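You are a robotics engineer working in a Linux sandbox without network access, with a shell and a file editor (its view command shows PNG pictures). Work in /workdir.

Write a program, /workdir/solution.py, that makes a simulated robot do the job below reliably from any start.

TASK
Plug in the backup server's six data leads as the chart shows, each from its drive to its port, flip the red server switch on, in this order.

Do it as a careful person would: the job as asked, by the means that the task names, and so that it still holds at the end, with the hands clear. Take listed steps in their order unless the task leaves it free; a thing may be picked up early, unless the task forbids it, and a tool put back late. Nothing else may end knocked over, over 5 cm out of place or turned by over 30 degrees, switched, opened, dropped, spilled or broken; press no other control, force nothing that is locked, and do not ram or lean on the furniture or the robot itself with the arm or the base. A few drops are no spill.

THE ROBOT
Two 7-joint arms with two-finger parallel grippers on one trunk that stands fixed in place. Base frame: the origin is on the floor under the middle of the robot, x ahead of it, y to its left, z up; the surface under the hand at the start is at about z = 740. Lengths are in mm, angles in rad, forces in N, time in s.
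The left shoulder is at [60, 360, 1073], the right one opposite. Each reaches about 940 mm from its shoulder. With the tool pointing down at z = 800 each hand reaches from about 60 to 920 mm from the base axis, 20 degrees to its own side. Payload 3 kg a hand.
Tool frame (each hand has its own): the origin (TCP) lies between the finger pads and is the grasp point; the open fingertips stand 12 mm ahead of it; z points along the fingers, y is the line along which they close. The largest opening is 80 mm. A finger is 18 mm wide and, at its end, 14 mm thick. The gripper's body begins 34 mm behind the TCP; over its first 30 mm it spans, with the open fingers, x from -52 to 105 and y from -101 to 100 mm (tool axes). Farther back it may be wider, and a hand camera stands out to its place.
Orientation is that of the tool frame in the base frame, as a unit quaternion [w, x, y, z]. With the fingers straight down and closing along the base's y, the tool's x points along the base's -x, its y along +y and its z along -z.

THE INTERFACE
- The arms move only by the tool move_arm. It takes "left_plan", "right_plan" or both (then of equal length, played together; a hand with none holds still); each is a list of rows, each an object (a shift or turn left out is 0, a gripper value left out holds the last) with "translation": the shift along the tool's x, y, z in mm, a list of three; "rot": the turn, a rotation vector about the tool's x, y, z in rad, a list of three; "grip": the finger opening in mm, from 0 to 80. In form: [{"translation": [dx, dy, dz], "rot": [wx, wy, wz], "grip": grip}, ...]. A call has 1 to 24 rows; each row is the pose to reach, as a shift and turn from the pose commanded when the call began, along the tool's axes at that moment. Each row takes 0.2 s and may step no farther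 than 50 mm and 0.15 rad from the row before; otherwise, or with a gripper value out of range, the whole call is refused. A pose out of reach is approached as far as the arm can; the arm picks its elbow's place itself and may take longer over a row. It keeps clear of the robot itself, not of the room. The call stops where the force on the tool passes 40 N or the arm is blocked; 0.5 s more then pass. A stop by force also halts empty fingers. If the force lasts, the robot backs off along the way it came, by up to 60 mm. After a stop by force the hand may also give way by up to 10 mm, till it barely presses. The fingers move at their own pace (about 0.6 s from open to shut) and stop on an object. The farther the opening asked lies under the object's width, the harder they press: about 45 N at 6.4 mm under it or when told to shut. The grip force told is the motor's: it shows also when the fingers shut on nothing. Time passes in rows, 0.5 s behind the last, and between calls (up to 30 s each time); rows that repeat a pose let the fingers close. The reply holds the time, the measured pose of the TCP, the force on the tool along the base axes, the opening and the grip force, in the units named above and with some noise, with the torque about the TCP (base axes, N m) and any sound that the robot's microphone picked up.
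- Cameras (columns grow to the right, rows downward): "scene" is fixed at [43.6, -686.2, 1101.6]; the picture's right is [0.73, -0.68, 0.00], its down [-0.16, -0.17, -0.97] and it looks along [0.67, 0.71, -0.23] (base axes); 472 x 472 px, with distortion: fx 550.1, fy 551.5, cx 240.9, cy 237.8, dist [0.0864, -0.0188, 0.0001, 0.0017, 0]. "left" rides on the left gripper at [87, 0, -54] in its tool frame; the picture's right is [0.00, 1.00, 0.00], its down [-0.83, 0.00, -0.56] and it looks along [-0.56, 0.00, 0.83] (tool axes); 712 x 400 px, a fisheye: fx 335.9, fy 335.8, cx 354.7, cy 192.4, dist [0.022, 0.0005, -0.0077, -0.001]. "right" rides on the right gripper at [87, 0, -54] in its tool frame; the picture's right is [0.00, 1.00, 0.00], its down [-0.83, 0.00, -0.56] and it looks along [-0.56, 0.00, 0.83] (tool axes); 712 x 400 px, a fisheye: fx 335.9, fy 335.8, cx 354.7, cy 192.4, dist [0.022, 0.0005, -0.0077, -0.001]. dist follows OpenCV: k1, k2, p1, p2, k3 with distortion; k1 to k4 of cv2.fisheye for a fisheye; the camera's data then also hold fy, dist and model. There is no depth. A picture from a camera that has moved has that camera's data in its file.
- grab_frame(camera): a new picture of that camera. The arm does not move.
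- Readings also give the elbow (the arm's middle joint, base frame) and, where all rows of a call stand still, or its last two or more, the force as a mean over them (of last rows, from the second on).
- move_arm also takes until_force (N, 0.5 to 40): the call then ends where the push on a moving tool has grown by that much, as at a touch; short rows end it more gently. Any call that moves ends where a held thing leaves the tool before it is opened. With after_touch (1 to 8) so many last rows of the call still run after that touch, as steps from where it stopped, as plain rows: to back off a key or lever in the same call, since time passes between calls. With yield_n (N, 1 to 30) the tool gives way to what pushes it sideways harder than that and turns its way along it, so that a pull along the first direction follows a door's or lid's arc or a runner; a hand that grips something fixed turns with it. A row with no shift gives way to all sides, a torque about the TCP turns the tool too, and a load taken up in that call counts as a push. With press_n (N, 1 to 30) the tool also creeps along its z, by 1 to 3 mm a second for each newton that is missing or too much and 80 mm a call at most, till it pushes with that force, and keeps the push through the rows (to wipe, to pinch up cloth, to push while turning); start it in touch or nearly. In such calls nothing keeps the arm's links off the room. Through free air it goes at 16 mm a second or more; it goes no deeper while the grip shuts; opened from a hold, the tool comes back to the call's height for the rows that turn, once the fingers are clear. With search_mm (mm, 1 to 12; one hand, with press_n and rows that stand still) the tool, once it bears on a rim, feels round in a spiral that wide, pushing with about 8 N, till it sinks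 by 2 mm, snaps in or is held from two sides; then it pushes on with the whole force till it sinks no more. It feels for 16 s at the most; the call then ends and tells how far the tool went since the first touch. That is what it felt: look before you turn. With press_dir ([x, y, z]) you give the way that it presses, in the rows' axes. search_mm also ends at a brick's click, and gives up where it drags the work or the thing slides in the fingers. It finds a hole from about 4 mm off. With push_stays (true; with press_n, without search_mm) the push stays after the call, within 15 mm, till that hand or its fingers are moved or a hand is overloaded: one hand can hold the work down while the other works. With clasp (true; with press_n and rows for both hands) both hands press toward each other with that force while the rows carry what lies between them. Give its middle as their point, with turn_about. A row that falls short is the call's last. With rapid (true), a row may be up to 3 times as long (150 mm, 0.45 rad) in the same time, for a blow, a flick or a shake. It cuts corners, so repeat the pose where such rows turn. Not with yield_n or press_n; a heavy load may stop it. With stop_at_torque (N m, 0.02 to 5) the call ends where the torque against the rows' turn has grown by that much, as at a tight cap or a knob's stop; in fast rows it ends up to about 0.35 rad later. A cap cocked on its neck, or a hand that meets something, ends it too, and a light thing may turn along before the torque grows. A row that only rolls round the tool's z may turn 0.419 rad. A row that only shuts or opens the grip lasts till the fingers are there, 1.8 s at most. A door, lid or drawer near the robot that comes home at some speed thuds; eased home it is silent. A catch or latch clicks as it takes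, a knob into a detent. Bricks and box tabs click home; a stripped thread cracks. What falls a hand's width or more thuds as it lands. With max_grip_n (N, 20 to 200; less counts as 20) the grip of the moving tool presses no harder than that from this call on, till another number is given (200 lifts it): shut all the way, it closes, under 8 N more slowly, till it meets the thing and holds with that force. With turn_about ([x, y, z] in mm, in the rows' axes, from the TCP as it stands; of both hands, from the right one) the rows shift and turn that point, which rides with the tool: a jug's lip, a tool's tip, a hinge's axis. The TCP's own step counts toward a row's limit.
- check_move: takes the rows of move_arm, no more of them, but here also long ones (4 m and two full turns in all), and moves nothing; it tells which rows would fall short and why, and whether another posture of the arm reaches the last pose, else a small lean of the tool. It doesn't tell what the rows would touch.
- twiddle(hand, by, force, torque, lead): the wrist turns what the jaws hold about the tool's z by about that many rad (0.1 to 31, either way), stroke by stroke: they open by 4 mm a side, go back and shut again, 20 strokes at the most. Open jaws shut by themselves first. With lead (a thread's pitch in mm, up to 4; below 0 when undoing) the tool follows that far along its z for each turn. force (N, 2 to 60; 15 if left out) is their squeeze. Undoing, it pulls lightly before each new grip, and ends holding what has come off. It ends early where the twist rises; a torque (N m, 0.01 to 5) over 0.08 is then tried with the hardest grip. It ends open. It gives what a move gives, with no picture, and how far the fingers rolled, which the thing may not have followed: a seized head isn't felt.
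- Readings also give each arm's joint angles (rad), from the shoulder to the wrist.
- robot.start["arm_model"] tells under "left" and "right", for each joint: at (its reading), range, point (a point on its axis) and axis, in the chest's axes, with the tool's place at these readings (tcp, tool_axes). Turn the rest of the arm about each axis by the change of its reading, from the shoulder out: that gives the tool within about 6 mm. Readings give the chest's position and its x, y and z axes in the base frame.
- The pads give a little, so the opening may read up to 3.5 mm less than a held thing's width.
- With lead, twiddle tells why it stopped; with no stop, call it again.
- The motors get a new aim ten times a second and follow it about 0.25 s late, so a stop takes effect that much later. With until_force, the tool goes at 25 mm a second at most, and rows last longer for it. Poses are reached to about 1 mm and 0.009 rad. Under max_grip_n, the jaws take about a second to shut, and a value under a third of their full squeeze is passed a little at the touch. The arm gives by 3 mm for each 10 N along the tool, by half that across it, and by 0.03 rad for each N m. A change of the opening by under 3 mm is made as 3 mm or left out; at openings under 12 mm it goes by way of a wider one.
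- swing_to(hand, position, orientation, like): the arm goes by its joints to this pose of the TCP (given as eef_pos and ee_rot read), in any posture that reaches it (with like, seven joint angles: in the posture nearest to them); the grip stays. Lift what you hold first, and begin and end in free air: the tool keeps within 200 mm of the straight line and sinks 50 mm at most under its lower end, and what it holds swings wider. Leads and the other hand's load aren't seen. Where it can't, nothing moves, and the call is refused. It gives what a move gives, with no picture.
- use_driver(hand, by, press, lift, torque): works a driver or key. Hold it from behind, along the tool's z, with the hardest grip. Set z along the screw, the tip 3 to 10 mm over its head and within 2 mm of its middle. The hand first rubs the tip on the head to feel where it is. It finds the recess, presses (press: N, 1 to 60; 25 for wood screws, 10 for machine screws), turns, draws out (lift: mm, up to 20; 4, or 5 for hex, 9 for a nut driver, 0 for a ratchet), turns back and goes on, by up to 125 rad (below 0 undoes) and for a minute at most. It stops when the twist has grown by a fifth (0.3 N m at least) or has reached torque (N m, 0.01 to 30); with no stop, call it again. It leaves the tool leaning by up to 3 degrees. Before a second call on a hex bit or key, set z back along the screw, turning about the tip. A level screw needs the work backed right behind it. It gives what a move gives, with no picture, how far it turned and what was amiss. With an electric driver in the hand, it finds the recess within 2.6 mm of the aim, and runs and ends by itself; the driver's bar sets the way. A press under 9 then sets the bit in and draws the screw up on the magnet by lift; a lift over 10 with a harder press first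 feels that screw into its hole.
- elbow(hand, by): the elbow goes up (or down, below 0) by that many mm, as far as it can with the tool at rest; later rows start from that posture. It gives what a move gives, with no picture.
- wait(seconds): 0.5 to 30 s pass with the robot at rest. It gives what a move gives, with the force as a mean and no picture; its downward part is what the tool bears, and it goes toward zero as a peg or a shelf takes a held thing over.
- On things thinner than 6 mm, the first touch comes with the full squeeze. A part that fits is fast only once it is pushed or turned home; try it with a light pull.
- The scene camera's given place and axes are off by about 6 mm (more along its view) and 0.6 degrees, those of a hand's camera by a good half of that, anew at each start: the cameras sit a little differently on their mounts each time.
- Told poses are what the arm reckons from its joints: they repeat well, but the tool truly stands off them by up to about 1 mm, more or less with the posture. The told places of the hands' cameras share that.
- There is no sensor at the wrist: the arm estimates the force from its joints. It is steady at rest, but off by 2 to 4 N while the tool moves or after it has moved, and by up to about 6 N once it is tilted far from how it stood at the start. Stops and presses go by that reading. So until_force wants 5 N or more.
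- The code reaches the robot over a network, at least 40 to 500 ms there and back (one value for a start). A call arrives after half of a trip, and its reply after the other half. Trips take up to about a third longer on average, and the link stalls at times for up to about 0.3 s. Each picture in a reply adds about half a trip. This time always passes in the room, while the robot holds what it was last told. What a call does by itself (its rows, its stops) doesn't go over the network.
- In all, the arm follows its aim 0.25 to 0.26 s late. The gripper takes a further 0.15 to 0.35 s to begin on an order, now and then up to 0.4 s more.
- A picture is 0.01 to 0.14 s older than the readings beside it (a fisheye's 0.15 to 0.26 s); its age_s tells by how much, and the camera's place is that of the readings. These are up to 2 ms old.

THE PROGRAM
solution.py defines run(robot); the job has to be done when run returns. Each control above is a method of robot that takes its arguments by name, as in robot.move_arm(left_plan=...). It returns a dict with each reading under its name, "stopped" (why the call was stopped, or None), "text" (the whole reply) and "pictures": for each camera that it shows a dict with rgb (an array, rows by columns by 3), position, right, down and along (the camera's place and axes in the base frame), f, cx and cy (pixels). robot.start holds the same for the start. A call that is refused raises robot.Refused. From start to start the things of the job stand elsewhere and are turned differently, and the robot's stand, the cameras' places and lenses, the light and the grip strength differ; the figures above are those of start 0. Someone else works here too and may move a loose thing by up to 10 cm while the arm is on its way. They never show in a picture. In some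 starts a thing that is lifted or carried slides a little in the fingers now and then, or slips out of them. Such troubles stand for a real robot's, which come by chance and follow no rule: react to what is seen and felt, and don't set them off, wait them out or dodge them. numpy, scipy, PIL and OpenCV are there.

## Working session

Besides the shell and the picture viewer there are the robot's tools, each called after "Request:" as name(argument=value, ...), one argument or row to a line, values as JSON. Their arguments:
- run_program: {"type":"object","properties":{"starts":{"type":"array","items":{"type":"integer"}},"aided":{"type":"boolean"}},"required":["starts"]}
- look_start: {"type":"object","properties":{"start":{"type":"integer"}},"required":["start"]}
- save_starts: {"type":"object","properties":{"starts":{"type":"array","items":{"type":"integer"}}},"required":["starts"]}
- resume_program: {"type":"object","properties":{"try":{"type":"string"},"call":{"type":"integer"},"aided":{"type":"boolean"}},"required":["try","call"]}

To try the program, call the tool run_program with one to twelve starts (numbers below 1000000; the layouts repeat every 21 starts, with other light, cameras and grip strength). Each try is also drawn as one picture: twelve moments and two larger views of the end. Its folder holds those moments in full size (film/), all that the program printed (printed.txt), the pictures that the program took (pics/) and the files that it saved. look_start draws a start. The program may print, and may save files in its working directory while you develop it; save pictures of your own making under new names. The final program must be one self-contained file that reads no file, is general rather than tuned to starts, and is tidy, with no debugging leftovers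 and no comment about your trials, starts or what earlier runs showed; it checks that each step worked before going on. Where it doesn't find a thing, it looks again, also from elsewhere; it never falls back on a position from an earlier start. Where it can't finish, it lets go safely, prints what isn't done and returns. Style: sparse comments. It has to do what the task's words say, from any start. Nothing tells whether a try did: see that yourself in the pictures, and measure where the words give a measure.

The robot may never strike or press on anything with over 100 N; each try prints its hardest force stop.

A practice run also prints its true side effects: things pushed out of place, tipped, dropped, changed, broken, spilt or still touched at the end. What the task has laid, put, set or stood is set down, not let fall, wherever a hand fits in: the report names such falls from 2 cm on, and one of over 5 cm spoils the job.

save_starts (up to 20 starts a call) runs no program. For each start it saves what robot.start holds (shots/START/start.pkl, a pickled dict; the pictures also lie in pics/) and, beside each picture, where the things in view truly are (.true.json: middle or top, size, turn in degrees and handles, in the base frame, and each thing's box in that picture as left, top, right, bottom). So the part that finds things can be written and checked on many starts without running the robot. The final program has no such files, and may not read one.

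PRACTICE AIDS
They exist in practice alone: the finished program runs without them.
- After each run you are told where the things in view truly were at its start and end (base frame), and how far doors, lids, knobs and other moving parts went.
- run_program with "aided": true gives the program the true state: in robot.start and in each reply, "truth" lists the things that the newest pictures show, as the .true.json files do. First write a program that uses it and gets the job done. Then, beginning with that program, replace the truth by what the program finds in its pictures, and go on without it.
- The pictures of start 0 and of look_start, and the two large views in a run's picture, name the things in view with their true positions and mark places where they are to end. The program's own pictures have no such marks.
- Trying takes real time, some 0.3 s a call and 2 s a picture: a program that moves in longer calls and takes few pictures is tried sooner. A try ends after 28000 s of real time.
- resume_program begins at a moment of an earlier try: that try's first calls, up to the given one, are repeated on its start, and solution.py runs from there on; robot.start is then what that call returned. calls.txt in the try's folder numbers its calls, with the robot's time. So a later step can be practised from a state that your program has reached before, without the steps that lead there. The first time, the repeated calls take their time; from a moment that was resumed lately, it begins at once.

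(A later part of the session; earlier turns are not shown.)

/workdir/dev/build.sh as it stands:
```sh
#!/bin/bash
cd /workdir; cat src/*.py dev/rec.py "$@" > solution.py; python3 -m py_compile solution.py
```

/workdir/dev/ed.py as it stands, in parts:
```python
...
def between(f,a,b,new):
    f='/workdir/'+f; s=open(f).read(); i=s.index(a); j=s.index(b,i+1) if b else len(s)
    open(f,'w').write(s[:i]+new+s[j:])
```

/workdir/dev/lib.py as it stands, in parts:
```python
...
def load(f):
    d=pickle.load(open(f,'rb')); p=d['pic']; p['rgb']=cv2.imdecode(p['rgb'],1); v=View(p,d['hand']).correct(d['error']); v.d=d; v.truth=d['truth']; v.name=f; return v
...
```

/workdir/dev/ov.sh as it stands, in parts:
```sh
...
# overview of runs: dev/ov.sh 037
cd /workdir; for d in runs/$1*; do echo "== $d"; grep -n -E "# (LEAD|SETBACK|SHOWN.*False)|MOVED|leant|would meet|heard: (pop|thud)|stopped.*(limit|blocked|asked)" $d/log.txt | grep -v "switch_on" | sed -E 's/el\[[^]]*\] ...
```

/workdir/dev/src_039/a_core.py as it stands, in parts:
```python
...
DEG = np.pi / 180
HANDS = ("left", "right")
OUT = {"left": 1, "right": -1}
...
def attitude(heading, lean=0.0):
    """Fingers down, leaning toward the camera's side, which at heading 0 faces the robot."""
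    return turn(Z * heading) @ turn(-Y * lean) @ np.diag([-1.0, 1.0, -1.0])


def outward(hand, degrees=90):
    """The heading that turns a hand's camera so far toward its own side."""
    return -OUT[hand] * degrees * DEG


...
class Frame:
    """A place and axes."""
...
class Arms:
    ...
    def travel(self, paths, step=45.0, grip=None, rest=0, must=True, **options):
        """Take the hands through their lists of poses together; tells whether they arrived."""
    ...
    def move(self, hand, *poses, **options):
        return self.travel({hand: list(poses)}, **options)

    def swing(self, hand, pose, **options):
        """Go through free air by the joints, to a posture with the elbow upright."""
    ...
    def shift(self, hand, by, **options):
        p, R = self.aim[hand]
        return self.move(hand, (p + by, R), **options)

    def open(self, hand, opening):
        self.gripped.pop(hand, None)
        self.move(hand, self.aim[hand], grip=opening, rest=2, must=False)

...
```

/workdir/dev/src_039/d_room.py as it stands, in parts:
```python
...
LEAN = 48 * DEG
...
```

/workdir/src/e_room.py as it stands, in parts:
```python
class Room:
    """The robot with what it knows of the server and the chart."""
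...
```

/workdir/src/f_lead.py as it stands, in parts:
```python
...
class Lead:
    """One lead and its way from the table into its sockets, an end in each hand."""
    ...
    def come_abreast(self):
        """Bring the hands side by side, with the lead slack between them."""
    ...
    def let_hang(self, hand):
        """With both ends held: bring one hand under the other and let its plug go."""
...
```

View /workdir/v/a.png

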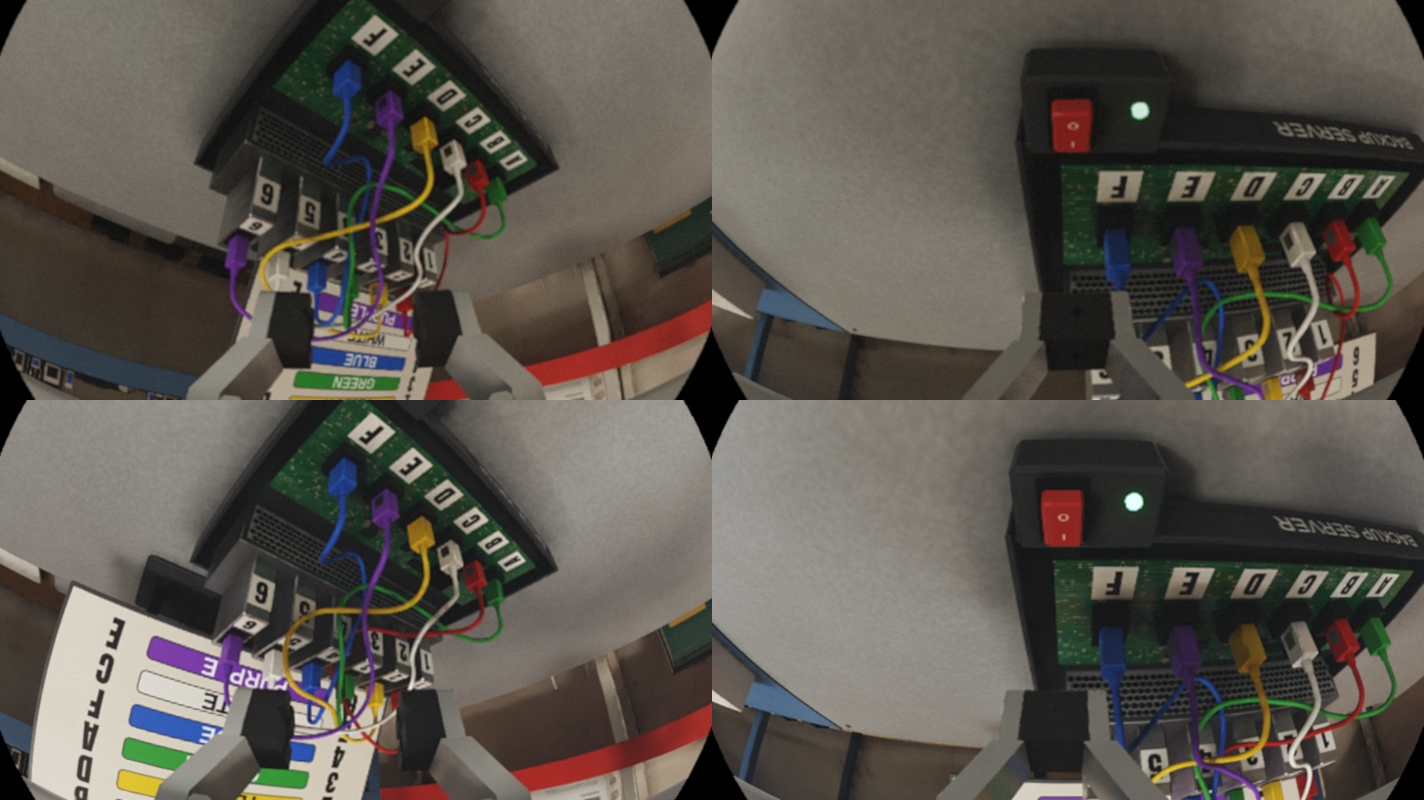

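```bash
cd /workdir && python3 - <<'E'
import pickle,glob
for r in ['runs/040_start21','runs/040_start26','runs/040_start35','runs/040_start33']:
    hit=[]
    for x in sorted(glob.glob(r+'/[0-9]*.pk')):
        d=pickle.load(open(x,'rb'))
        for t in d['truth'] or []:
            if 'switch' in t['name'] or 'server' in t['name']: hit.append((x[-22:],len(d['truth']),t))
    print(r,len(hit)); 
    for h in hit[:2]+hit[-2:]: print('  ',h)
E
```

```text
runs/040_start21 82
   ('start21/014r_survey.pk', 16, {'name': 'red server switch', 'centre': [558.0, -90.0, 779.0], 'handles': [[557.0, -90.0, 783.0]], 'moves': 'turns', 'axis': [0.01, 1.0, 0.0], 'pivot': [559.0, -90.0, 776.0], 'now': -0.0, 'shut_open': [0.0, 26.0]})
   ('start21/014r_survey.pk', 16, {'name': 'backup server', 'centre': [682.0, 33.0, 799.0], 'size': [300.0, 282.0, 118.0], 'yaw': -91.0, 'tilt': 0, 'foot_top_z': [740.0, 858.0]})
   ('art21/217r_pinspect.pk', 14, {'name': 'red server switch', 'centre': [558.0, -90.0, 779.0], 'handles': [[557.0, -90.0, 783.0]], 'moves': 'turns', 'axis': [0.01, 1.0, 0.0], 'pivot': [559.0, -90.0, 776.0], 'now': -0.0, 'shut_open': [0.0, 26.0]})
   ('art21/217r_pinspect.pk', 14, {'name': 'backup server', 'centre': [682.0, 33.0, 799.0], 'size': [300.0, 282.0, 118.0], 'yaw': -91.0, 'tilt': 0, 'foot_top_z': [740.0, 858.0]})
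runs/040_start26 0
runs/040_start35 3
   ('start35/014r_survey.pk', 16, {'name': 'backup server', 'centre': [714.0, -95.0, 799.0], 'size': [300.0, 282.0, 118.0], 'yaw': -81.0, 'tilt': 0, 'foot_top_z': [740.0, 858.0]})
   ('art35/072l_binspect.pk', 16, {'name': 'red server switch', 'centre': [612.0, -237.0, 779.0], 'handles': [[611.0, -237.0, 783.0]], 'moves': 'turns', 'axis': [-0.15, 0.99, 0.0], 'pivot': [612.0, -237.0, 776.0], 'now': -0.0, 'shut_open': [0.0, 26.0]})
   ('art35/072l_binspect.pk', 16, {'name': 'red server switch', 'centre': [612.0, -237.0, 779.0], 'handles': [[611.0, -237.0, 783.0]], 'moves': 'turns', 'axis': [-0.15, 0.99, 0.0], 'pivot': [612.0, -237.0, 776.0], 'now': -0.0, 'shut_open': [0.0, 26.0]})
   ('art35/158l_winspect.pk', 16, {'name': 'backup server', 'centre': [714.0, -95.0, 799.0], 'size': [300.0, 282.0, 118.0], 'yaw': -81.0, 'tilt': 0, 'foot_top_z': [740.0, 858.0]})
runs/040_start33 0
```

```bash
cd /workdir && sed -n 325,348p runs/040_start35/log.txt | cut -c1-200; cat dev/ed.py; cat > dev/x3.py <<'E'
def run(robot):
    room=Room(robot); arms=room.arms
    spot=np.array([385.,0,930])
    def abreast(h): return spot+[0,110*OUT[h],160], attitude(outward(h),25*DEG)
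    upper,lower='left','right'
    res={}
    for drop,off in ((320,67),(320,95)):
      for holding in (-62,-35,-10,15,90,170,217):
        out=[]
        for facing in (58,90,117,145):
            try:
                arms.travel({h:[abreast(h)] for h in HANDS},must=False)
                arms.swing(lower,(spot+[30,200*OUT[lower],80],attitude(outward(lower,120),35*DEG)))
                R=attitude(outward(upper,holding)); up=(spot+off*R[:,0]+drop*Z,R)
                a=arms.move(upper,up,must=False)
                lo=(spot+10*Z,attitude(outward(lower,facing),48*DEG))
                arms.swing(lower,(lo[0]+45*lo[1][:,0]*[1,1,0],lo[1]),rest=0)
                b=arms.move(lower,lo,must=False)
                p,R=arms.aim[lower]
                c=arms.move(lower,(np.array([p[0],arms.aim[upper][0][1]+130*OUT[lower],p[2]+35]),R),step=25,must=False)
                d=arms.travel({h:[abreast(h)] for h in HANDS},step=25,must=False)
                out.append(''.join('.' if x else 'X' for x in (a,b,c,d)))
            except Setback as e: out.append('S'+str(e)[:30])
        print(drop,off,holding,out)
E
dev/build.sh dev/x3.py
```

```text
   # shares [0.98, 0.94, 0.99] d[-0.   0.4 -0.4] yaw0 tilt12/12
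   # HANG 91 [ 6. -3. -2.] d[-0.   0.4 -0.4] yaw0 tilt12/12 bend [ 2. 16.  3.]
   # TWIST 99
 548.0 ycatch move l p[ 334   18 1258] hd-21 ln0 w16.1 F[1 2 1] el[ -67  251 1354] q[-0.3 -0.7  0.8  1.9  0.5  1.7  0.1] 
 551.3 ycatch move l p[ 332  -16 1252] hd9 ln0 w16.1 F[0 2 0] el[ -65  219 1340] q[-0.5 -0.7  1.   1.9  0.6  1.7  0.6] 
 553.3 yhanging swin r p[ 481  -53 1006] hd146 ln43 w50.0 F[0 0 1] el[ 202 -310 1363] q[ 0.2  0.2  0.2  2.   0.6  1.4 -2.4] 
 554.2 yhanging move r p[ 480  -53 1006] hd146 ln43 w50.0 F[0 0 1] el[ 202 -310 1363] q[ 0.2  0.2  0.2  2.   0.6  1.4 -2.4] 
 556.2 yhanging swin r p[ 453  -80 1006] hd123 ln43 w50.0 F[2 2 2] el[ 134 -330 1390] q[ 0.2 -0.   0.2  2.3  0.8  1.2 -2.2] 
 557.1 yhanging move r p[ 453  -80 1006] hd123 ln43 w50.0 F[2 2 2] el[ 135 -330 1390] q[ 0.2 -0.   0.2  2.3  0.8  1.2 -2.2] 
 559.1 yhanging swin r p[ 418  -94 1006] hd100 ln43 w50.0 F[3 0 2] el[  66 -365 1399] q[ 0.5 -0.2 -0.1  2.6  1.   0.8 -2. ] 
 560.0 yhanging move r p[ 418  -94 1006] hd100 ln43 w50.0 F[3 0 3] el[  66 -365 1399] q[ 0.5 -0.2 -0.1  2.6  1.   0.8 -2. ] 
   # shares [0.96, 0.95, 0.88] d[-0.3  0.2 -0.8] yaw-0 tilt12/12
   # HANG 94 [-3. -1. -5.] d[-0.3  0.2 -0.8] yaw-0 tilt12/12 bend [-14.  -2.   3.]
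   # TWIST 0
 562.5 ycatch swin r p[420 -45 932] hd116 ln49 w50.0 F[ 2 -1  3] el[ 180 -316 1373] q[ 0.1  0.2  0.3  2.4  0.9  1.1 -2.1] 
 563.5 ycatch move r p[420 -45 932] hd116 ln49 w50.0 F[ 1 -1  3] el[ 180 -317 1374] q[ 0.1  0.2  0.3  2.4  0.9  1.1 -2.1] 
   # NEAR 95 [0.93, 0.95, 0.88, 0.96] d[-0.1  0.3 -0.9] yaw1 tilt12/12
 566.6 ycatch move r p[400  -4 931] hd117 ln49 w50.0 F[ 2 -2  3] el[ 187 -317 1371] q[-0.   0.2  0.6  2.3  0.9  1.  -2.1] 
   # AROUND 96 moved [ 0.3  0.  -0. ] d[-0.   0.  -0.9] yaw1 tilt12/12
 569.1 ycatch move r p[400  -4 931] hd117 ln49 w11.9 F[ 2 -2  3] el[ 187 -317 1371] q[-0.   0.2  0.6  2.3  0.9  1.  -2.1] 
   # HELD 97 right off [ 0.5  1.1 -0.5] lean 47 w 11.9 True d[ 0.5  0.2 -0.2] yaw0 tilt12/12
 570.5 yto_drive move l p[ 332  -16 1251] hd9 ln0 w16.1 F[2 1 0] el[ -65  219 1340] q[-0.5 -0.7  1.   1.9  0.6  1.7  0.6] left hand out of reach, approached as far as the arm can: row 1 (row 1: the ar
 570.5 yto_drive move r p[400 -20 941] hd111 ln48 w11.9 F[2 1 2] el[ 154 -317 1383] q[-0.1  0.1  0.6  2.4  1.1  0.9 -2.1] left hand out of reach, approached as far as the arm can: row 1 (row 1: the ar
   # SETBACK to_drive a move ended early: out of reach
def sub(f,*pairs):
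    f='/workdir/'+f; s=open(f).read()
    for a,b in pairs:
        assert a in s,(f,a); s=s.replace(a,b)
    open(f,'w').write(s)
def between(f,a,b,new):
    f='/workdir/'+f; s=open(f).read(); i=s.index(a); j=s.index(b,i+1) if b else len(s)
    open(f,'w').write(s[:i]+new+s[j:])
```

Request:
run_program(
  starts=[35],
  aided=true,
)

```text
start 35: the program ran to its end; ended at 1059 s after 531 calls; force stops 0; side effects: none; picture: runs/041_start35/film.png
truly, at the start (base frame, mm): red data lead middle [567.0, 102.0, 743.0]; red plug middle [459.0, 86.0, 746.0], turned -69.0 degrees; red plug middle [476.0, 41.0, 746.0], turned -69.0 degrees; yellow data lead middle [650.0, -378.0, 743.0]; yellow plug middle [542.0, -396.0, 746.0], turned -68.0 degrees; yellow plug middle [561.0, -441.0, 746.0], turned -68.0 degrees; green data lead middle [630.0, 280.0, 743.0]; green plug middle [541.0, 344.0, 746.0], turned -113.0 degrees; green plug middle [522.0, 300.0, 746.0], turned -113.0 degrees; blue data lead middle [552.0, -488.0, 743.0]; blue plug middle [443.0, -474.0, 746.0], turned -85.0 degrees; blue plug middle [448.0, -522.0, 746.0], turned -85.0 degrees; white data lead middle [665.0, 185.0, 743.0]; white plug middle [568.0, 235.0, 746.0], turned -105.0 degrees; white plug middle [556.0, 189.0, 746.0], turned -105.0 degrees; purple data lead middle [567.0, -260.0, 743.0]
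truly, at the end (base frame, mm): red data lead middle [567.0, 102.0, 743.0]; red plug middle [459.0, 86.0, 746.0], turned -69.0 degrees; red plug middle [476.0, 41.0, 746.0], turned -69.0 degrees; yellow data lead middle [650.0, -378.0, 743.0]; yellow plug middle [542.0, -396.0, 746.0], turned -68.0 degrees; yellow plug middle [561.0, -441.0, 746.0], turned -68.0 degrees; green data lead middle [630.0, 280.0, 743.0]; green plug middle [541.0, 344.0, 746.0], turned -113.0 degrees; green plug middle [522.0, 300.0, 746.0], turned -113.0 degrees; blue data lead middle [552.0, -488.0, 743.0]; blue plug middle [443.0, -474.0, 746.0], turned -85.0 degrees; blue plug middle [448.0, -522.0, 746.0], turned -85.0 degrees; white data lead middle [665.0, 185.0, 743.0]; white plug middle [568.0, 235.0, 746.0], turned -105.0 degrees; white plug middle [556.0, 189.0, 746.0], turned -105.0 degrees; purple data lead middle [567.0, -260.0, 743.0]
320 67 -62 ['....', '....', '....', '....']
320 67 -35 ['....', '....', '....', '....']
320 67 -10 ['....', '....', '....', '....']
320 67 15 ['....', '....', '....', '....']
320 67 90 ['....', '....', '....', '....']
320 67 170 ['....', '....', '....', '....']
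320 67 217 ['....', '....', '....', '....']
320 95 -62 ['....', '....', '....', '....']
320 95 -35 ['....', '....', '....', '....']
320 95 -10 ['....', '....', '....', '....']
320 95 15 ['....', '....', '....', '....']
320 95 90 ['....', '....', '....', '....']
320 95 170 ['....', '....', '....', '....']
320 95 217 ['....', '....', '....', '....']
```

```bash
cd /workdir && python3 - <<'E'
exec(open('dev/ed.py').read())
between('src/f_lead.py','    def come_abreast(self):','    def let_hang(','''    def come_abreast(self):
        """Bring the hands side by side, the lower one first out from under the other, with the lead slack."""
        arms = self.arms
        lower, upper = sorted(HANDS, key=lambda h: arms.aim[h][0][2])
        below, above = arms.aim[lower][0], arms.aim[upper][0]
        if above[2] > 1200:
            out = max(130 + OUT[lower] * (above - below)[1], 0)
            arms.shift(lower, out * OUT[lower] * Y + (15 + 0.35 * out) * Z, step=25, must=False)
        arms.travel({h: [self.abreast(h)] for h in HANDS}, step=25)

''')
E
cat > dev/x3.py <<'E'
def run(robot):
    room=Room(robot); arms=room.arms; room.server=Frame([600,0,0],np.eye(3))
    lead=Lead(room,'red',0,0); spot=lead.spot
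    for upper,lower in (('left','right'),('right','left')):
      for holding in (-62,-35,-9,15,170,217):
        out=[]
        for facing,old in ((58,0),(90,0),(117,0),(145,0),(117,1)):
            try:
                arms.travel({h:[lead.abreast(h)] for h in HANDS},must=False)
                arms.swing(lower,(spot+[30,200*OUT[lower],80],attitude(outward(lower,120),35*DEG)))
                R=attitude(outward(upper,holding)); up=(spot+70*R[:,0]+320*Z,R)
                a=arms.move(upper,up,must=False)
                lo=(spot+1*Z,attitude(outward(lower,facing),48*DEG))
                arms.swing(lower,(lo[0]+45*lo[1][:,0]*[1,1,0],lo[1]),rest=0)
                b=arms.move(lower,lo,must=False)
                if old:
                    o=spot+[0,50*OUT[lower],30],attitude(outward(lower,100),LEAN); now=arms.aim[upper]; R=attitude(outward(upper))
                    c=arms.travel({upper:[(now[0]-20*Z,now[1]),(spot+67*R[:,0]+270*Z,R)],lower:[o,o]},must=False)
                    out.append('old'+('.' if c else 'X'))
                lead.come_abreast()
                out.append(''.join('.' if x else 'X' for x in (a,b)))
            except Setback as e: out.append('S'+str(e)[:30])
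        print(upper,holding,out)
E
dev/build.sh dev/x3.py
```

```text
(no output)
```

Request:
run_program(
  starts=[35],
  aided=true,
)

```text
start 35: the program ran to its end; ended at 1087 s after 501 calls; force stops 0; side effects: none; picture: runs/042_start35/film.png
truly, at the start (base frame, mm): red data lead middle [567.0, 102.0, 743.0]; red plug middle [459.0, 86.0, 746.0], turned -69.0 degrees; red plug middle [476.0, 41.0, 746.0], turned -69.0 degrees; yellow data lead middle [650.0, -378.0, 743.0]; yellow plug middle [542.0, -396.0, 746.0], turned -68.0 degrees; yellow plug middle [561.0, -441.0, 746.0], turned -68.0 degrees; green data lead middle [630.0, 280.0, 743.0]; green plug middle [541.0, 344.0, 746.0], turned -113.0 degrees; green plug middle [522.0, 300.0, 746.0], turned -113.0 degrees; blue data lead middle [552.0, -488.0, 743.0]; blue plug middle [443.0, -474.0, 746.0], turned -85.0 degrees; blue plug middle [448.0, -522.0, 746.0], turned -85.0 degrees; white data lead middle [665.0, 185.0, 743.0]; white plug middle [568.0, 235.0, 746.0], turned -105.0 degrees; white plug middle [556.0, 189.0, 746.0], turned -105.0 degrees; purple data lead middle [567.0, -260.0, 743.0]
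truly, at the end (base frame, mm): red data lead middle [567.0, 102.0, 743.0]; red plug middle [459.0, 86.0, 746.0], turned -69.0 degrees; red plug middle [476.0, 41.0, 746.0], turned -69.0 degrees; yellow data lead middle [650.0, -378.0, 743.0]; yellow plug middle [542.0, -396.0, 746.0], turned -68.0 degrees; yellow plug middle [561.0, -441.0, 746.0], turned -68.0 degrees; green data lead middle [630.0, 280.0, 743.0]; green plug middle [541.0, 344.0, 746.0], turned -113.0 degrees; green plug middle [522.0, 300.0, 746.0], turned -113.0 degrees; blue data lead middle [552.0, -488.0, 743.0]; blue plug middle [443.0, -474.0, 746.0], turned -85.0 degrees; blue plug middle [448.0, -522.0, 746.0], turned -85.0 degrees; white data lead middle [665.0, 185.0, 743.0]; white plug middle [568.0, 235.0, 746.0], turned -105.0 degrees; white plug middle [556.0, 189.0, 746.0], turned -105.0 degrees; purple data lead middle [567.0, -260.0, 743.0]
left -62 ['..', '..', '..', '..', 'old.', '..']
left -35 ['..', '..', '..', '..', 'old.', '..']
left -9 ['..', '..', '..', '..', 'oldX', '..']
left 15 ['..', '..', '..', '..', 'old.', '..']
left 170 ['..', '..', '..', '..', 'old.', '..']
left 217 ['..', '..', '..', '..', 'old.', '..']
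right -62 ['..', '..', '..', '..', 'old.', '..']
right -35 ['..', '..', '..', '..', 'old.', '..']
right -9 ['..', '..', '..', '..', 'old.', '..']
right 15 ['..', '..', '..', '..', 'old.', '..']
right 170 ['..', '..', '..', '..', 'old.', '..']
right 217 ['..', '..', '..', '..', 'old.', '..']
```

```bash
cd /workdir && sed -n 496,700p runs/040_start21/log.txt | sed -E 's/el\[[^]]*\] q\[[^]]*\]//; s/stops so far[^|]*//' | grep -v "overview" | cut -c1-260 | head -150
```

```text
   # LEAD white
 883.0 wpick swin l p[ 470  383 1070] hd-0 ln8 w30.1 F[-1  1  2]  
 884.1 wpick swin r p[ 470 -350 1070] hd-0 ln8 w25.2 F[-1  1 -1]  
   # TABLE 129 [(0.67, [501.0, 347.0], 'd[ 2.  -2.1 -1.1] yaw2 tilt90/85')]
   # TABLE 130 [(0.53, [840.0, 340.0], 'd[340.9  -9.6  -0.8] yaw58 tilt90/85')]
 888.3 wsearch swin l p[375 349 982] hd-0 ln19 w30.1 F[0 2 2]  
 889.6 wsearch move l p[375 349 982] hd0 ln19 w30.1 F[1 2 2]  
   # TABLE 131 [(0.57, [464.0, 643.0], 'd[-35.5 271.1  -0. ] yaw-32 tilt90/90'), (0.54, [522.0, -3.0], 'd[  22.  -351.7   -0.8] yaw4 tilt90/85')]
 892.7 wsearch swin l p[ 470  383 1070] hd-0 ln8 w30.1 F[0 0 1]  
 894.3 wsearch swin r p[ 375 -350  982] hd-0 ln18 w25.2 F[0 0 1]  
 895.3 wsearch move r p[ 376 -350  982] hd-0 ln18 w25.2 F[0 0 1]  
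   # TABLE 132 []
 898.1 wsearch swin r p[ 470 -350 1070] hd-0 ln8 w25.2 F[0 1 0]  
 901.2 wsearch swin l p[396  80 982] hd0 ln19 w30.1 F[-1  1  2]  
 902.3 wsearch move l p[396  80 982] hd0 ln19 w30.1 F[-1  1  2]  
   # TABLE 133 [(0.9, [498.0, 350.0], 'd[-0.3  0.8 -0.9] yaw-3 tilt90/85'), (0.6, [501.0, 373.0], 'd[1.8 1.3 0. ] yaw-1 tilt90/90')]
 906.7 wsearch swin l p[ 470  382 1069] hd-0 ln8 w30.1 F[-1  0  2]  
   # REACH False left [498. 350. 755.] left hand would fall short: row 1, 2 (row 1: joint 7 at its end (1 is at the shoulder); short by 8.0 mm and 0.105 rad; another posture of the arm reaches the last pose)
 909.5 wsearch swin r p[395 -79 983] hd-0 ln18 w25.2 F[-1  0  0]  
 910.5 wsearch move r p[396 -79 983] hd-0 ln18 w25.2 F[-1  0  0]  
   # TABLE 134 [(0.75, [497.0, 349.0], 'd[-1.6  0.2 -0.9] yaw-7 tilt90/85'), (0.61, [496.0, 370.0], 'd[-3.4 -2.3  0.1] yaw2 tilt90/90'), (0.52, [496.0, -58.0], 'd[  -3.2 -406.6   -0.9] yaw-2 tilt90/85')]
 914.8 wsearch swin r p[ 470 -350 1070] hd-0 ln8 w25.2 F[ 0  0 -1]  
   # REACH False left [498. 350. 755.] left hand would fall short: row 1, 2 (row 1: joint 7 at its end (1 is at the shoulder); short by 8.0 mm and 0.105 rad; another posture of the arm reaches the last pose)
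 918.4 wsearch swin l p[655 400 982] hd0 ln19 w30.1 F[0 0 1]  
 919.4 wsearch move l p[655 400 982] hd0 ln19 w30.1 F[0 0 2]  
   # TABLE 135 [(0.76, [440.0, -68.0], 'd[ -59.3 -416.5   -0.9] yaw-35 tilt90/85'), (0.68, [528.0, -46.0], 'd[  29.7 -395.    -0.9] yaw16 tilt90/85')]
 923.1 wsearch swin l p[ 470  383 1070] hd0 ln8 w30.1 F[ 0 -1  2]  
   # REACH False left [498. 350. 755.] left hand would fall short: row 1, 2 (row 1: joint 7 at its end (1 is at the shoulder); short by 8.0 mm and 0.105 rad; another posture of the arm reaches the last pose)
 926.7 wsearch swin r p[ 656 -399  983] hd-0 ln19 w25.2 F[-1  0  0]  
 927.8 wsearch move r p[ 656 -399  983] hd-0 ln19 w25.2 F[-1  0  0]  
   # TABLE 136 [(0.54, [439.0, 50.0], 'd[ -59.4 -298.9   -1.1] yaw50 tilt90/85')]
 932.1 wsearch swin r p[ 470 -350 1070] hd-0 ln8 w25.2 F[0 0 0]  
 935.7 wpick swin r p[ 441  -68 1040] hd-59 ln0 w25.2 F[-1  0 -1]  
 936.8 wpick move r p[ 441  -68 1040] hd-59 ln0 w25.2 F[-1  0 -1]  
 939.0 wpick move r p[440 -68 835] hd-59 ln0 w25.2 F[0 0 0]  
   # TABLE 137 [(0.54, [512.0, -48.0], 'd[  13.7 -396.9   -1.1] yaw29 tilt90/85')]
   # REACH False right [512. -47. 756.] right hand would fall short: row 1, 2 (row 1: joint 7 at its end (1 is at the shoulder); short by 30.0 mm and 0.785 rad; another posture of the arm reaches the last pose)
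   # REACH False right [512. -48. 755.] right hand would fall short: row 1, 2 (row 1: joint 7 at its end (1 is at the shoulder); short by 36.0 mm and 1.152 rad; another posture of the arm reaches the last pose)
 943.1 wpick move r p[440 -68 835] hd-59 ln0 w25.2 F[0 0 0]  
   # TABLE 138 []
 945.9 wpick move r p[440 -68 875] hd-59 ln0 w25.2 F[0 1 0]  
   # TABLE 139 [(0.6, [522.0, -50.0], 'd[  23.4 -399.3   -0.9] yaw34 tilt90/85')]
 948.6 wpick move r p[440 -68 835] hd-59 ln0 w25.2 F[-1  0 -1]  
   # TABLE 140 [(0.55, [512.0, -48.0], 'd[  13.1 -396.7   -1.1] yaw30 tilt90/85')]
   # REACH False right [512. -47. 756.] right hand would fall short: row 1, 2 (row 1: joint 7 at its end (1 is at the shoulder); short by 29.0 mm and 0.785 rad; another posture of the arm reaches the last pose)
   # REACH False right [512. -48. 755.] right hand would fall short: row 1, 2 (row 1: joint 7 at its end (1 is at the shoulder); short by 36.0 mm and 1.134 rad; another posture of the arm reaches the last pose)
 952.5 wpick move r p[440 -68 777] hd-59 ln0 w25.2 F[-1  1  0]  
 955.1 wpick move r p[441 -68 755] hd-59 ln0 w25.2 F[0 1 0]  
 956.9 wpick move r p[441 -68 755] hd-59 ln0 w0.0 F[0 1 0]  
 958.7 wpick move r p[441 -68 755] hd-59 ln0 w25.9 F[0 1 0]  
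   # SETBACK pick the white plug was not taken
 960.1 wwithdraw move l p[ 470  383 1070] hd0 ln8 w30.1 F[0 2 2]  
 961.7 wrise move l p[ 470  383 1070] hd0 ln8 w30.1 F[0 2 2]  
 962.7 wrise swin l p[ 470  383 1070] hd0 ln8 w30.1 F[0 2 2]  
 964.2 wwithdraw move r p[441 -68 755] hd-59 ln0 w30.1 F[0 1 0]  
 976.0 wrise move r p[ 440  -68 1025] hd-59 ln0 w30.1 F[-1  2  1]  
 988.7 wrise move r p[ 440 -318 1070] hd-59 ln0 w30.1 F[-1  1  0]  
 991.3 wrise swin r p[ 470 -350 1070] hd-0 ln8 w30.1 F[-2  0  0]  
 992.6 wpick swin l p[ 470  383 1070] hd0 ln8 w30.1 F[-1  1  2]  
 993.6 wpick swin r p[ 470 -350 1070] hd-0 ln8 w30.1 F[-2  0  0]  
   # TABLE 141 [(0.66, [501.0, 347.0], 'd[ 2.5 -2.5 -1.1] yaw1 tilt90/85')]
   # TABLE 142 [(0.61, [523.0, -59.0], 'd[  24.5 -408.    -1.1] yaw41 tilt90/85'), (0.55, [829.0, 325.0], 'd[329.9 -23.7  -1. ] yaw80 tilt90/85'), (0.52, [812.0, 310.0], 'd[312.3 -39.6  -1. ] yaw70 tilt90/85')]
 998.0 wsearch swin l p[375 350 982] hd0 ln19 w30.1 F[0 1 3]  
 999.0 wsearch move l p[375 350 982] hd0 ln19 w30.1 F[0 1 3]  
   # TABLE 143 [(0.61, [453.0, 644.0], 'd[-46.4 271.4   0. ] yaw-32 tilt90/90'), (0.52, [520.0, -3.0], 'd[  20.8 -352.3   -1. ] yaw0 tilt90/85')]
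1001.9 wsearch swin l p[ 470  384 1070] hd0 ln8 w30.1 F[-1  0  1]  
1003.4 wsearch swin r p[ 376 -349  982] hd-0 ln18 w30.1 F[0 0 0]  
1004.4 wsearch move r p[ 376 -349  982] hd-0 ln18 w30.1 F[-1  0  0]  
   # TABLE 144 []
1007.3 wsearch swin r p[ 470 -350 1070] hd-0 ln8 w30.1 F[-1  0  0]  
1009.7 wsearch swin l p[395  80 982] hd-0 ln19 w30.1 F[1 0 2]  
1010.7 wsearch move l p[395  80 982] hd-0 ln19 w30.1 F[1 0 2]  
   # TABLE 145 [(0.88, [499.0, 350.0], 'd[ 0.1  0.7 -0.9] yaw-3 tilt90/85'), (0.59, [500.0, 373.0], 'd[0.6 0.9 0. ] yaw-1 tilt90/90')]
1015.1 wsearch swin l p[ 470  383 1070] hd0 ln8 w30.1 F[0 0 2]  
   # REACH False left [499. 350. 755.] left hand would fall short: row 1, 2 (row 1: joint 7 at its end (1 is at the shoulder); short by 8.0 mm and 0.105 rad; another posture of the arm reaches the last pose)
1018.2 wsearch swin r p[396 -79 983] hd0 ln18 w30.1 F[-1  0  0]  
1019.2 wsearch move r p[396 -79 983] hd0 ln18 w30.1 F[-1  0  0]  
   # TABLE 146 [(0.75, [498.0, 349.0], 'd[-0.8 -0.6 -0.9] yaw-5 tilt90/85'), (0.6, [496.0, 369.0], 'd[-3.9 -3.   0.1] yaw3 tilt90/90'), (0.54, [497.0, -58.0], 'd[  -2.1 -406.7   -1. ] yaw-5 tilt90/85')]
1022.9 wsearch swin r p[ 470 -350 1070] hd0 ln8 w30.1 F[0 1 0]  
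   # REACH False left [499. 350. 755.] left hand would fall short: row 1, 2 (row 1: joint 7 at its end (1 is at the shoulder); short by 8.0 mm and 0.105 rad; another posture of the arm reaches the last pose)
1026.5 wsearch swin l p[655 400 982] hd0 ln19 w30.1 F[-1  0  3]  
1027.5 wsearch move l p[655 400 982] hd0 ln19 w30.1 F[-1  0  3]  
   # TABLE 147 [(0.71, [441.0, -61.0], 'd[ -58.5 -409.7   -0.9] yaw-39 tilt90/85'), (0.54, [523.0, -47.0], 'd[  23.2 -396.2   -0.9] yaw57 tilt90/85'), (0.5, [519.0, -100.0], 'd[  20.2 -448.8   -0.8] yaw36 tilt90/85')]
1031.2 wsearch swin l p[ 470  383 1070] hd0 ln8 w30.1 F[ 1 -1  2]  
   # REACH False left [499. 350. 755.] left hand would fall short: row 1, 2 (row 1: joint 7 at its end (1 is at the shoulder); short by 7.0 mm and 0.087 rad; another posture of the arm reaches the last pose)
1034.1 wsearch swin r p[ 656 -399  982] hd-0 ln18 w30.1 F[-1  1  0]  
1035.1 wsearch move r p[ 656 -399  982] hd-0 ln18 w30.1 F[-1  1  0]  
   # TABLE 148 [(0.59, [448.0, 51.0], 'd[ -51.  -297.9   -1.1] yaw54 tilt89/85'), (0.53, [437.0, 38.0], 'd[ -61.7 -311.3   -1. ] yaw-88 tilt90/85')]
1038.7 wsearch swin r p[ 470 -350 1070] hd-0 ln8 w30.1 F[-1  0  0]  
1044.0 wpick swin l p[ 495  369 1041] hd-167 ln0 w30.1 F[0 1 2]  
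1045.4 wpick move l p[ 495  369 1041] hd-167 ln0 w25.2 F[0 1 2]  
1047.7 wpick move l p[495 369 835] hd-167 ln0 w25.2 F[0 1 2]  
   # TABLE 149 [(0.58, [317.0, -365.0], 'd[-182.4 -713.5   -0.5] yaw-73 tilt90/85'), (0.51, [500.0, 373.0], 'd[ 0.4  1.6 -0.3] yaw0 tilt90/90')]
1050.6 wpick move l p[499 374 777] hd-170 ln0 w25.2 F[0 0 3]  
1052.8 wpick move l p[500 374 764] hd-170 ln0 w25.2 F[0 2 4]  stopped in row 7 (left hand): the force on the tool changed by as much as was asked; the commanded pose now lies on the row's line, as far along as the tool got
1054.3 wpick move l p[500 374 764] hd-170 ln0 w25.2 F[0 1 4]  
1055.3 wpick move l p[499 374 776] hd-170 ln0 w25.2 F[0 1 0]  
1056.7 wpick move l p[472 369 775] hd-170 ln0 w15.0 F[0 0 2]  
1059.1 wpick move l p[472 369 761] hd-170 ln0 w15.4 F[0 0 3]  stopped in row 8 (left hand): the force on the tool changed by as much as was asked; the commanded pose now lies on the row's line, as far along as the tool got
1060.9 wpick move l p[472 369 761] hd-170 ln0 w26.2 F[0 0 3]  
   # SETBACK pick the white plug was not taken
1062.8 wwithdraw move l p[472 369 761] hd-170 ln0 w30.1 F[0 0 3]  
1076.5 wrise move l p[ 472  369 1070] hd-170 ln0 w30.1 F[0 1 0]  
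1081.4 wrise swin l p[ 470  384 1070] hd0 ln8 w30.1 F[-1  1  1]  
1082.8 wwithdraw move r p[ 471 -350 1070] hd-0 ln8 w30.1 F[ 0 -1  0]  
1084.5 wrise move r p[ 471 -350 1070] hd-0 ln8 w30.1 F[ 0 -1  0]  
1085.5 wrise swin r p[ 471 -350 1070] hd-0 ln8 w30.1 F[ 0 -1  0]  
1086.8 wpick swin l p[ 470  384 1070] hd0 ln8 w30.1 F[0 1 1]  
1087.8 wpick swin r p[ 471 -350 1070] hd-0 ln8 w30.1 F[ 0 -1  0]  
   # TABLE 150 [(0.87, [501.0, 371.0], 'd[ 0.5 -1.  -0.1] yaw-2 tilt90/90'), (0.85, [504.0, 340.0], 'd[ 1.4 -2.7 -1.1] yaw1 tilt90/87')]
   # TABLE 151 [(0.6, [524.0, -58.0], 'd[  21.5 -401.1   -1.1] yaw41 tilt90/87'), (0.59, [826.0, 324.0], 'd[323.4 -18.3  -1.1] yaw66 tilt90/87'), (0.55, [506.0, -63.0], 'd[   3.1 -406.5   -1. ] yaw55 tilt90/87')]
1096.4 wpick swin l p[ 503  341 1040] hd160 ln0 w30.1 F[0 1 2]  
1097.8 wpick move l p[ 503  341 1040] hd160 ln0 w25.2 F[0 1 2]  
1100.0 wpick move l p[503 341 835] hd160 ln0 w25.2 F[0 1 2]  
   # TABLE 152 [(0.81, [502.0, 344.0], 'd[-0.8  0.8 -1.3] yaw1 tilt90/87'), (0.7, [501.0, 373.0], 'd[ 0.9  1.6 -0.3] yaw-0 tilt90/90'), (0.53, [466.0, 627.0], 'd[-34.9 254.8  -0. ] yaw-45 tilt91/90')]
1102.9 wpick move l p[501 344 777] hd160 ln0 w25.2 F[0 0 3]  
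1105.2 wpick move l p[502 344 764] hd160 ln0 w25.2 F[ 0 -1  4]  stopped in row 8 (left hand): the force on the tool changed by as much as was asked; the commanded pose now lies on the row's line, as far along as the tool got
1106.6 wpick move l p[502 344 764] hd160 ln0 w25.2 F[-1 -1  3]  
1107.6 wpick move l p[502 344 777] hd160 ln0 w25.2 F[-1  0  0]  
1109.0 wpick move l p[475 353 775] hd160 ln0 w15.0 F[1 0 2]  
1111.3 wpick move l p[475 354 764] hd160 ln0 w15.0 F[ 0 -1  3]  stopped in row 7 (left hand): the force on the tool changed by as much as was asked; the commanded pose now lies on the row's line, as far along as the tool got
1113.0 wpick move l p[475 354 764] hd160 ln0 w26.2 F[0 0 2]  
   # SETBACK pick the white plug was not taken
1114.5 wwithdraw move l p[475 354 764] hd160 ln0 w30.1 F[0 0 2]  
1127.9 wrise move l p[ 475  354 1070] hd160 ln0 w30.1 F[0 0 0]  
1133.7 wrise swin l p[ 470  384 1070] hd-0 ln8 w30.1 F[-1  0  1]  
1135.1 wwithdraw move r p[ 470 -350 1070] hd-0 ln8 w30.1 F[0 0 0]  
1136.7 wrise move r p[ 470 -350 1070] hd-0 ln8 w30.1 F[0 0 0]  
1137.8 wrise swin r p[ 470 -350 1070] hd-0 ln8 w30.1 F[0 0 0]  
1139.1 wpick swin l p[ 470  384 1070] hd-0 ln8 w30.1 F[-1  0  1]  
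1140.1 wpick swin r p[ 470 -350 1070] hd-0 ln8 w30.1 F[0 0 0]  
   # TABLE 153 [(0.86, [504.0, 374.0], 'd[ 1.2 -1.4 -0.1] yaw-1 tilt90/90'), (0.82, [504.0, 341.0], 'd[ 1.8 -2.2 -1.1] yaw-0 tilt90/86')]
   # TABLE 154 [(0.56, [524.0, -59.0], 'd[  21.5 -401.6   -1.1] yaw41 tilt90/86'), (0.55, [802.0, 298.0], 'd[298.8 -45.3  -0.9] yaw73 tilt90/86'), (0.52, [831.0, 328.0], 'd[328.5 -15.   -1. ] yaw80 tilt90/86')]
1144.4 wsearch swin l p[375 350 982] hd-0 ln18 w30.1 F[0 0 2]  
1145.4 wsearch move l p[376 350 982] hd-0 ln18 w30.1 F[0 0 2]  
   # TABLE 155 [(0.58, [459.0, 643.0], 'd[-43.7 268.1  -0. ] yaw-28 tilt90/90'), (0.51, [528.0, -2.0], 'd[  25.4 -344.5   -1. ] yaw36 tilt90/86'), (0.51, [512.0, -1.0], 'd[   8.8 -343.8   -0.9] yaw-0 tilt90/86')]
1148.4 wsearch swin l p[ 470  384 1070] hd-0 ln8 w30.1 F[-1  0  0]  
1150.0 wsearch swin r p[ 376 -350  982] hd-0 ln19 w30.1 F[0 0 1]  
1151.0 wsearch move r p[ 376 -349  982] hd-0 ln19 w30.1 F[ 0 -1  1]  
   # TABLE 156 []
1154.6 wsearch swin r p[ 470 -350 1070] hd-0 ln8 w30.1 F[0 1 0]  
1157.0 wsearch swin l p[395  80 982] hd0 ln19 w30.1 F[0 2 1]  
1158.0 wsearch move l p[395  80 982] hd0 ln19 w30.1 F[0 2 1]  
   # TABLE 157 [(0.81, [503.0, 343.0], 'd[ 0.3  0.2 -0.9] yaw-3 tilt90/86'), (0.73, [504.0, 380.0], 'd[1.9 5.1 0. ] yaw11 tilt90/90')]
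1162.3 wsearch swin l p[ 470  384 1070] hd-0 ln8 w30.1 F[ 0 -1  2]  
1164.7 wsearch swin r p[395 -79 982] hd-0 ln19 w30.1 F[-2  0 -1]  
1165.8 wsearch move r p[395 -80 982] hd-0 ln19 w30.1 F[-2  0 -1]  
   # TABLE 158 [(0.88, [501.0, 343.0], 'd[-1.1  0.  -1. ] yaw-3 tilt90/86'), (0.7, [502.0, 379.0], 'd[-0.2  4.7  0. ] yaw16 tilt89/90'), (0.53, [460.0, 352.0], 'd[-43.3   9.2  -1.1] yaw23 tilt90/86')]
1170.0 wsearch swin r p[ 470 -349 1070] hd-0 ln8 w30.1 F[ 0  1 -1]  
1173.0 wsearch swin l p[655 400 982] hd0 ln18 w30.1 F[1 0 0]  
```

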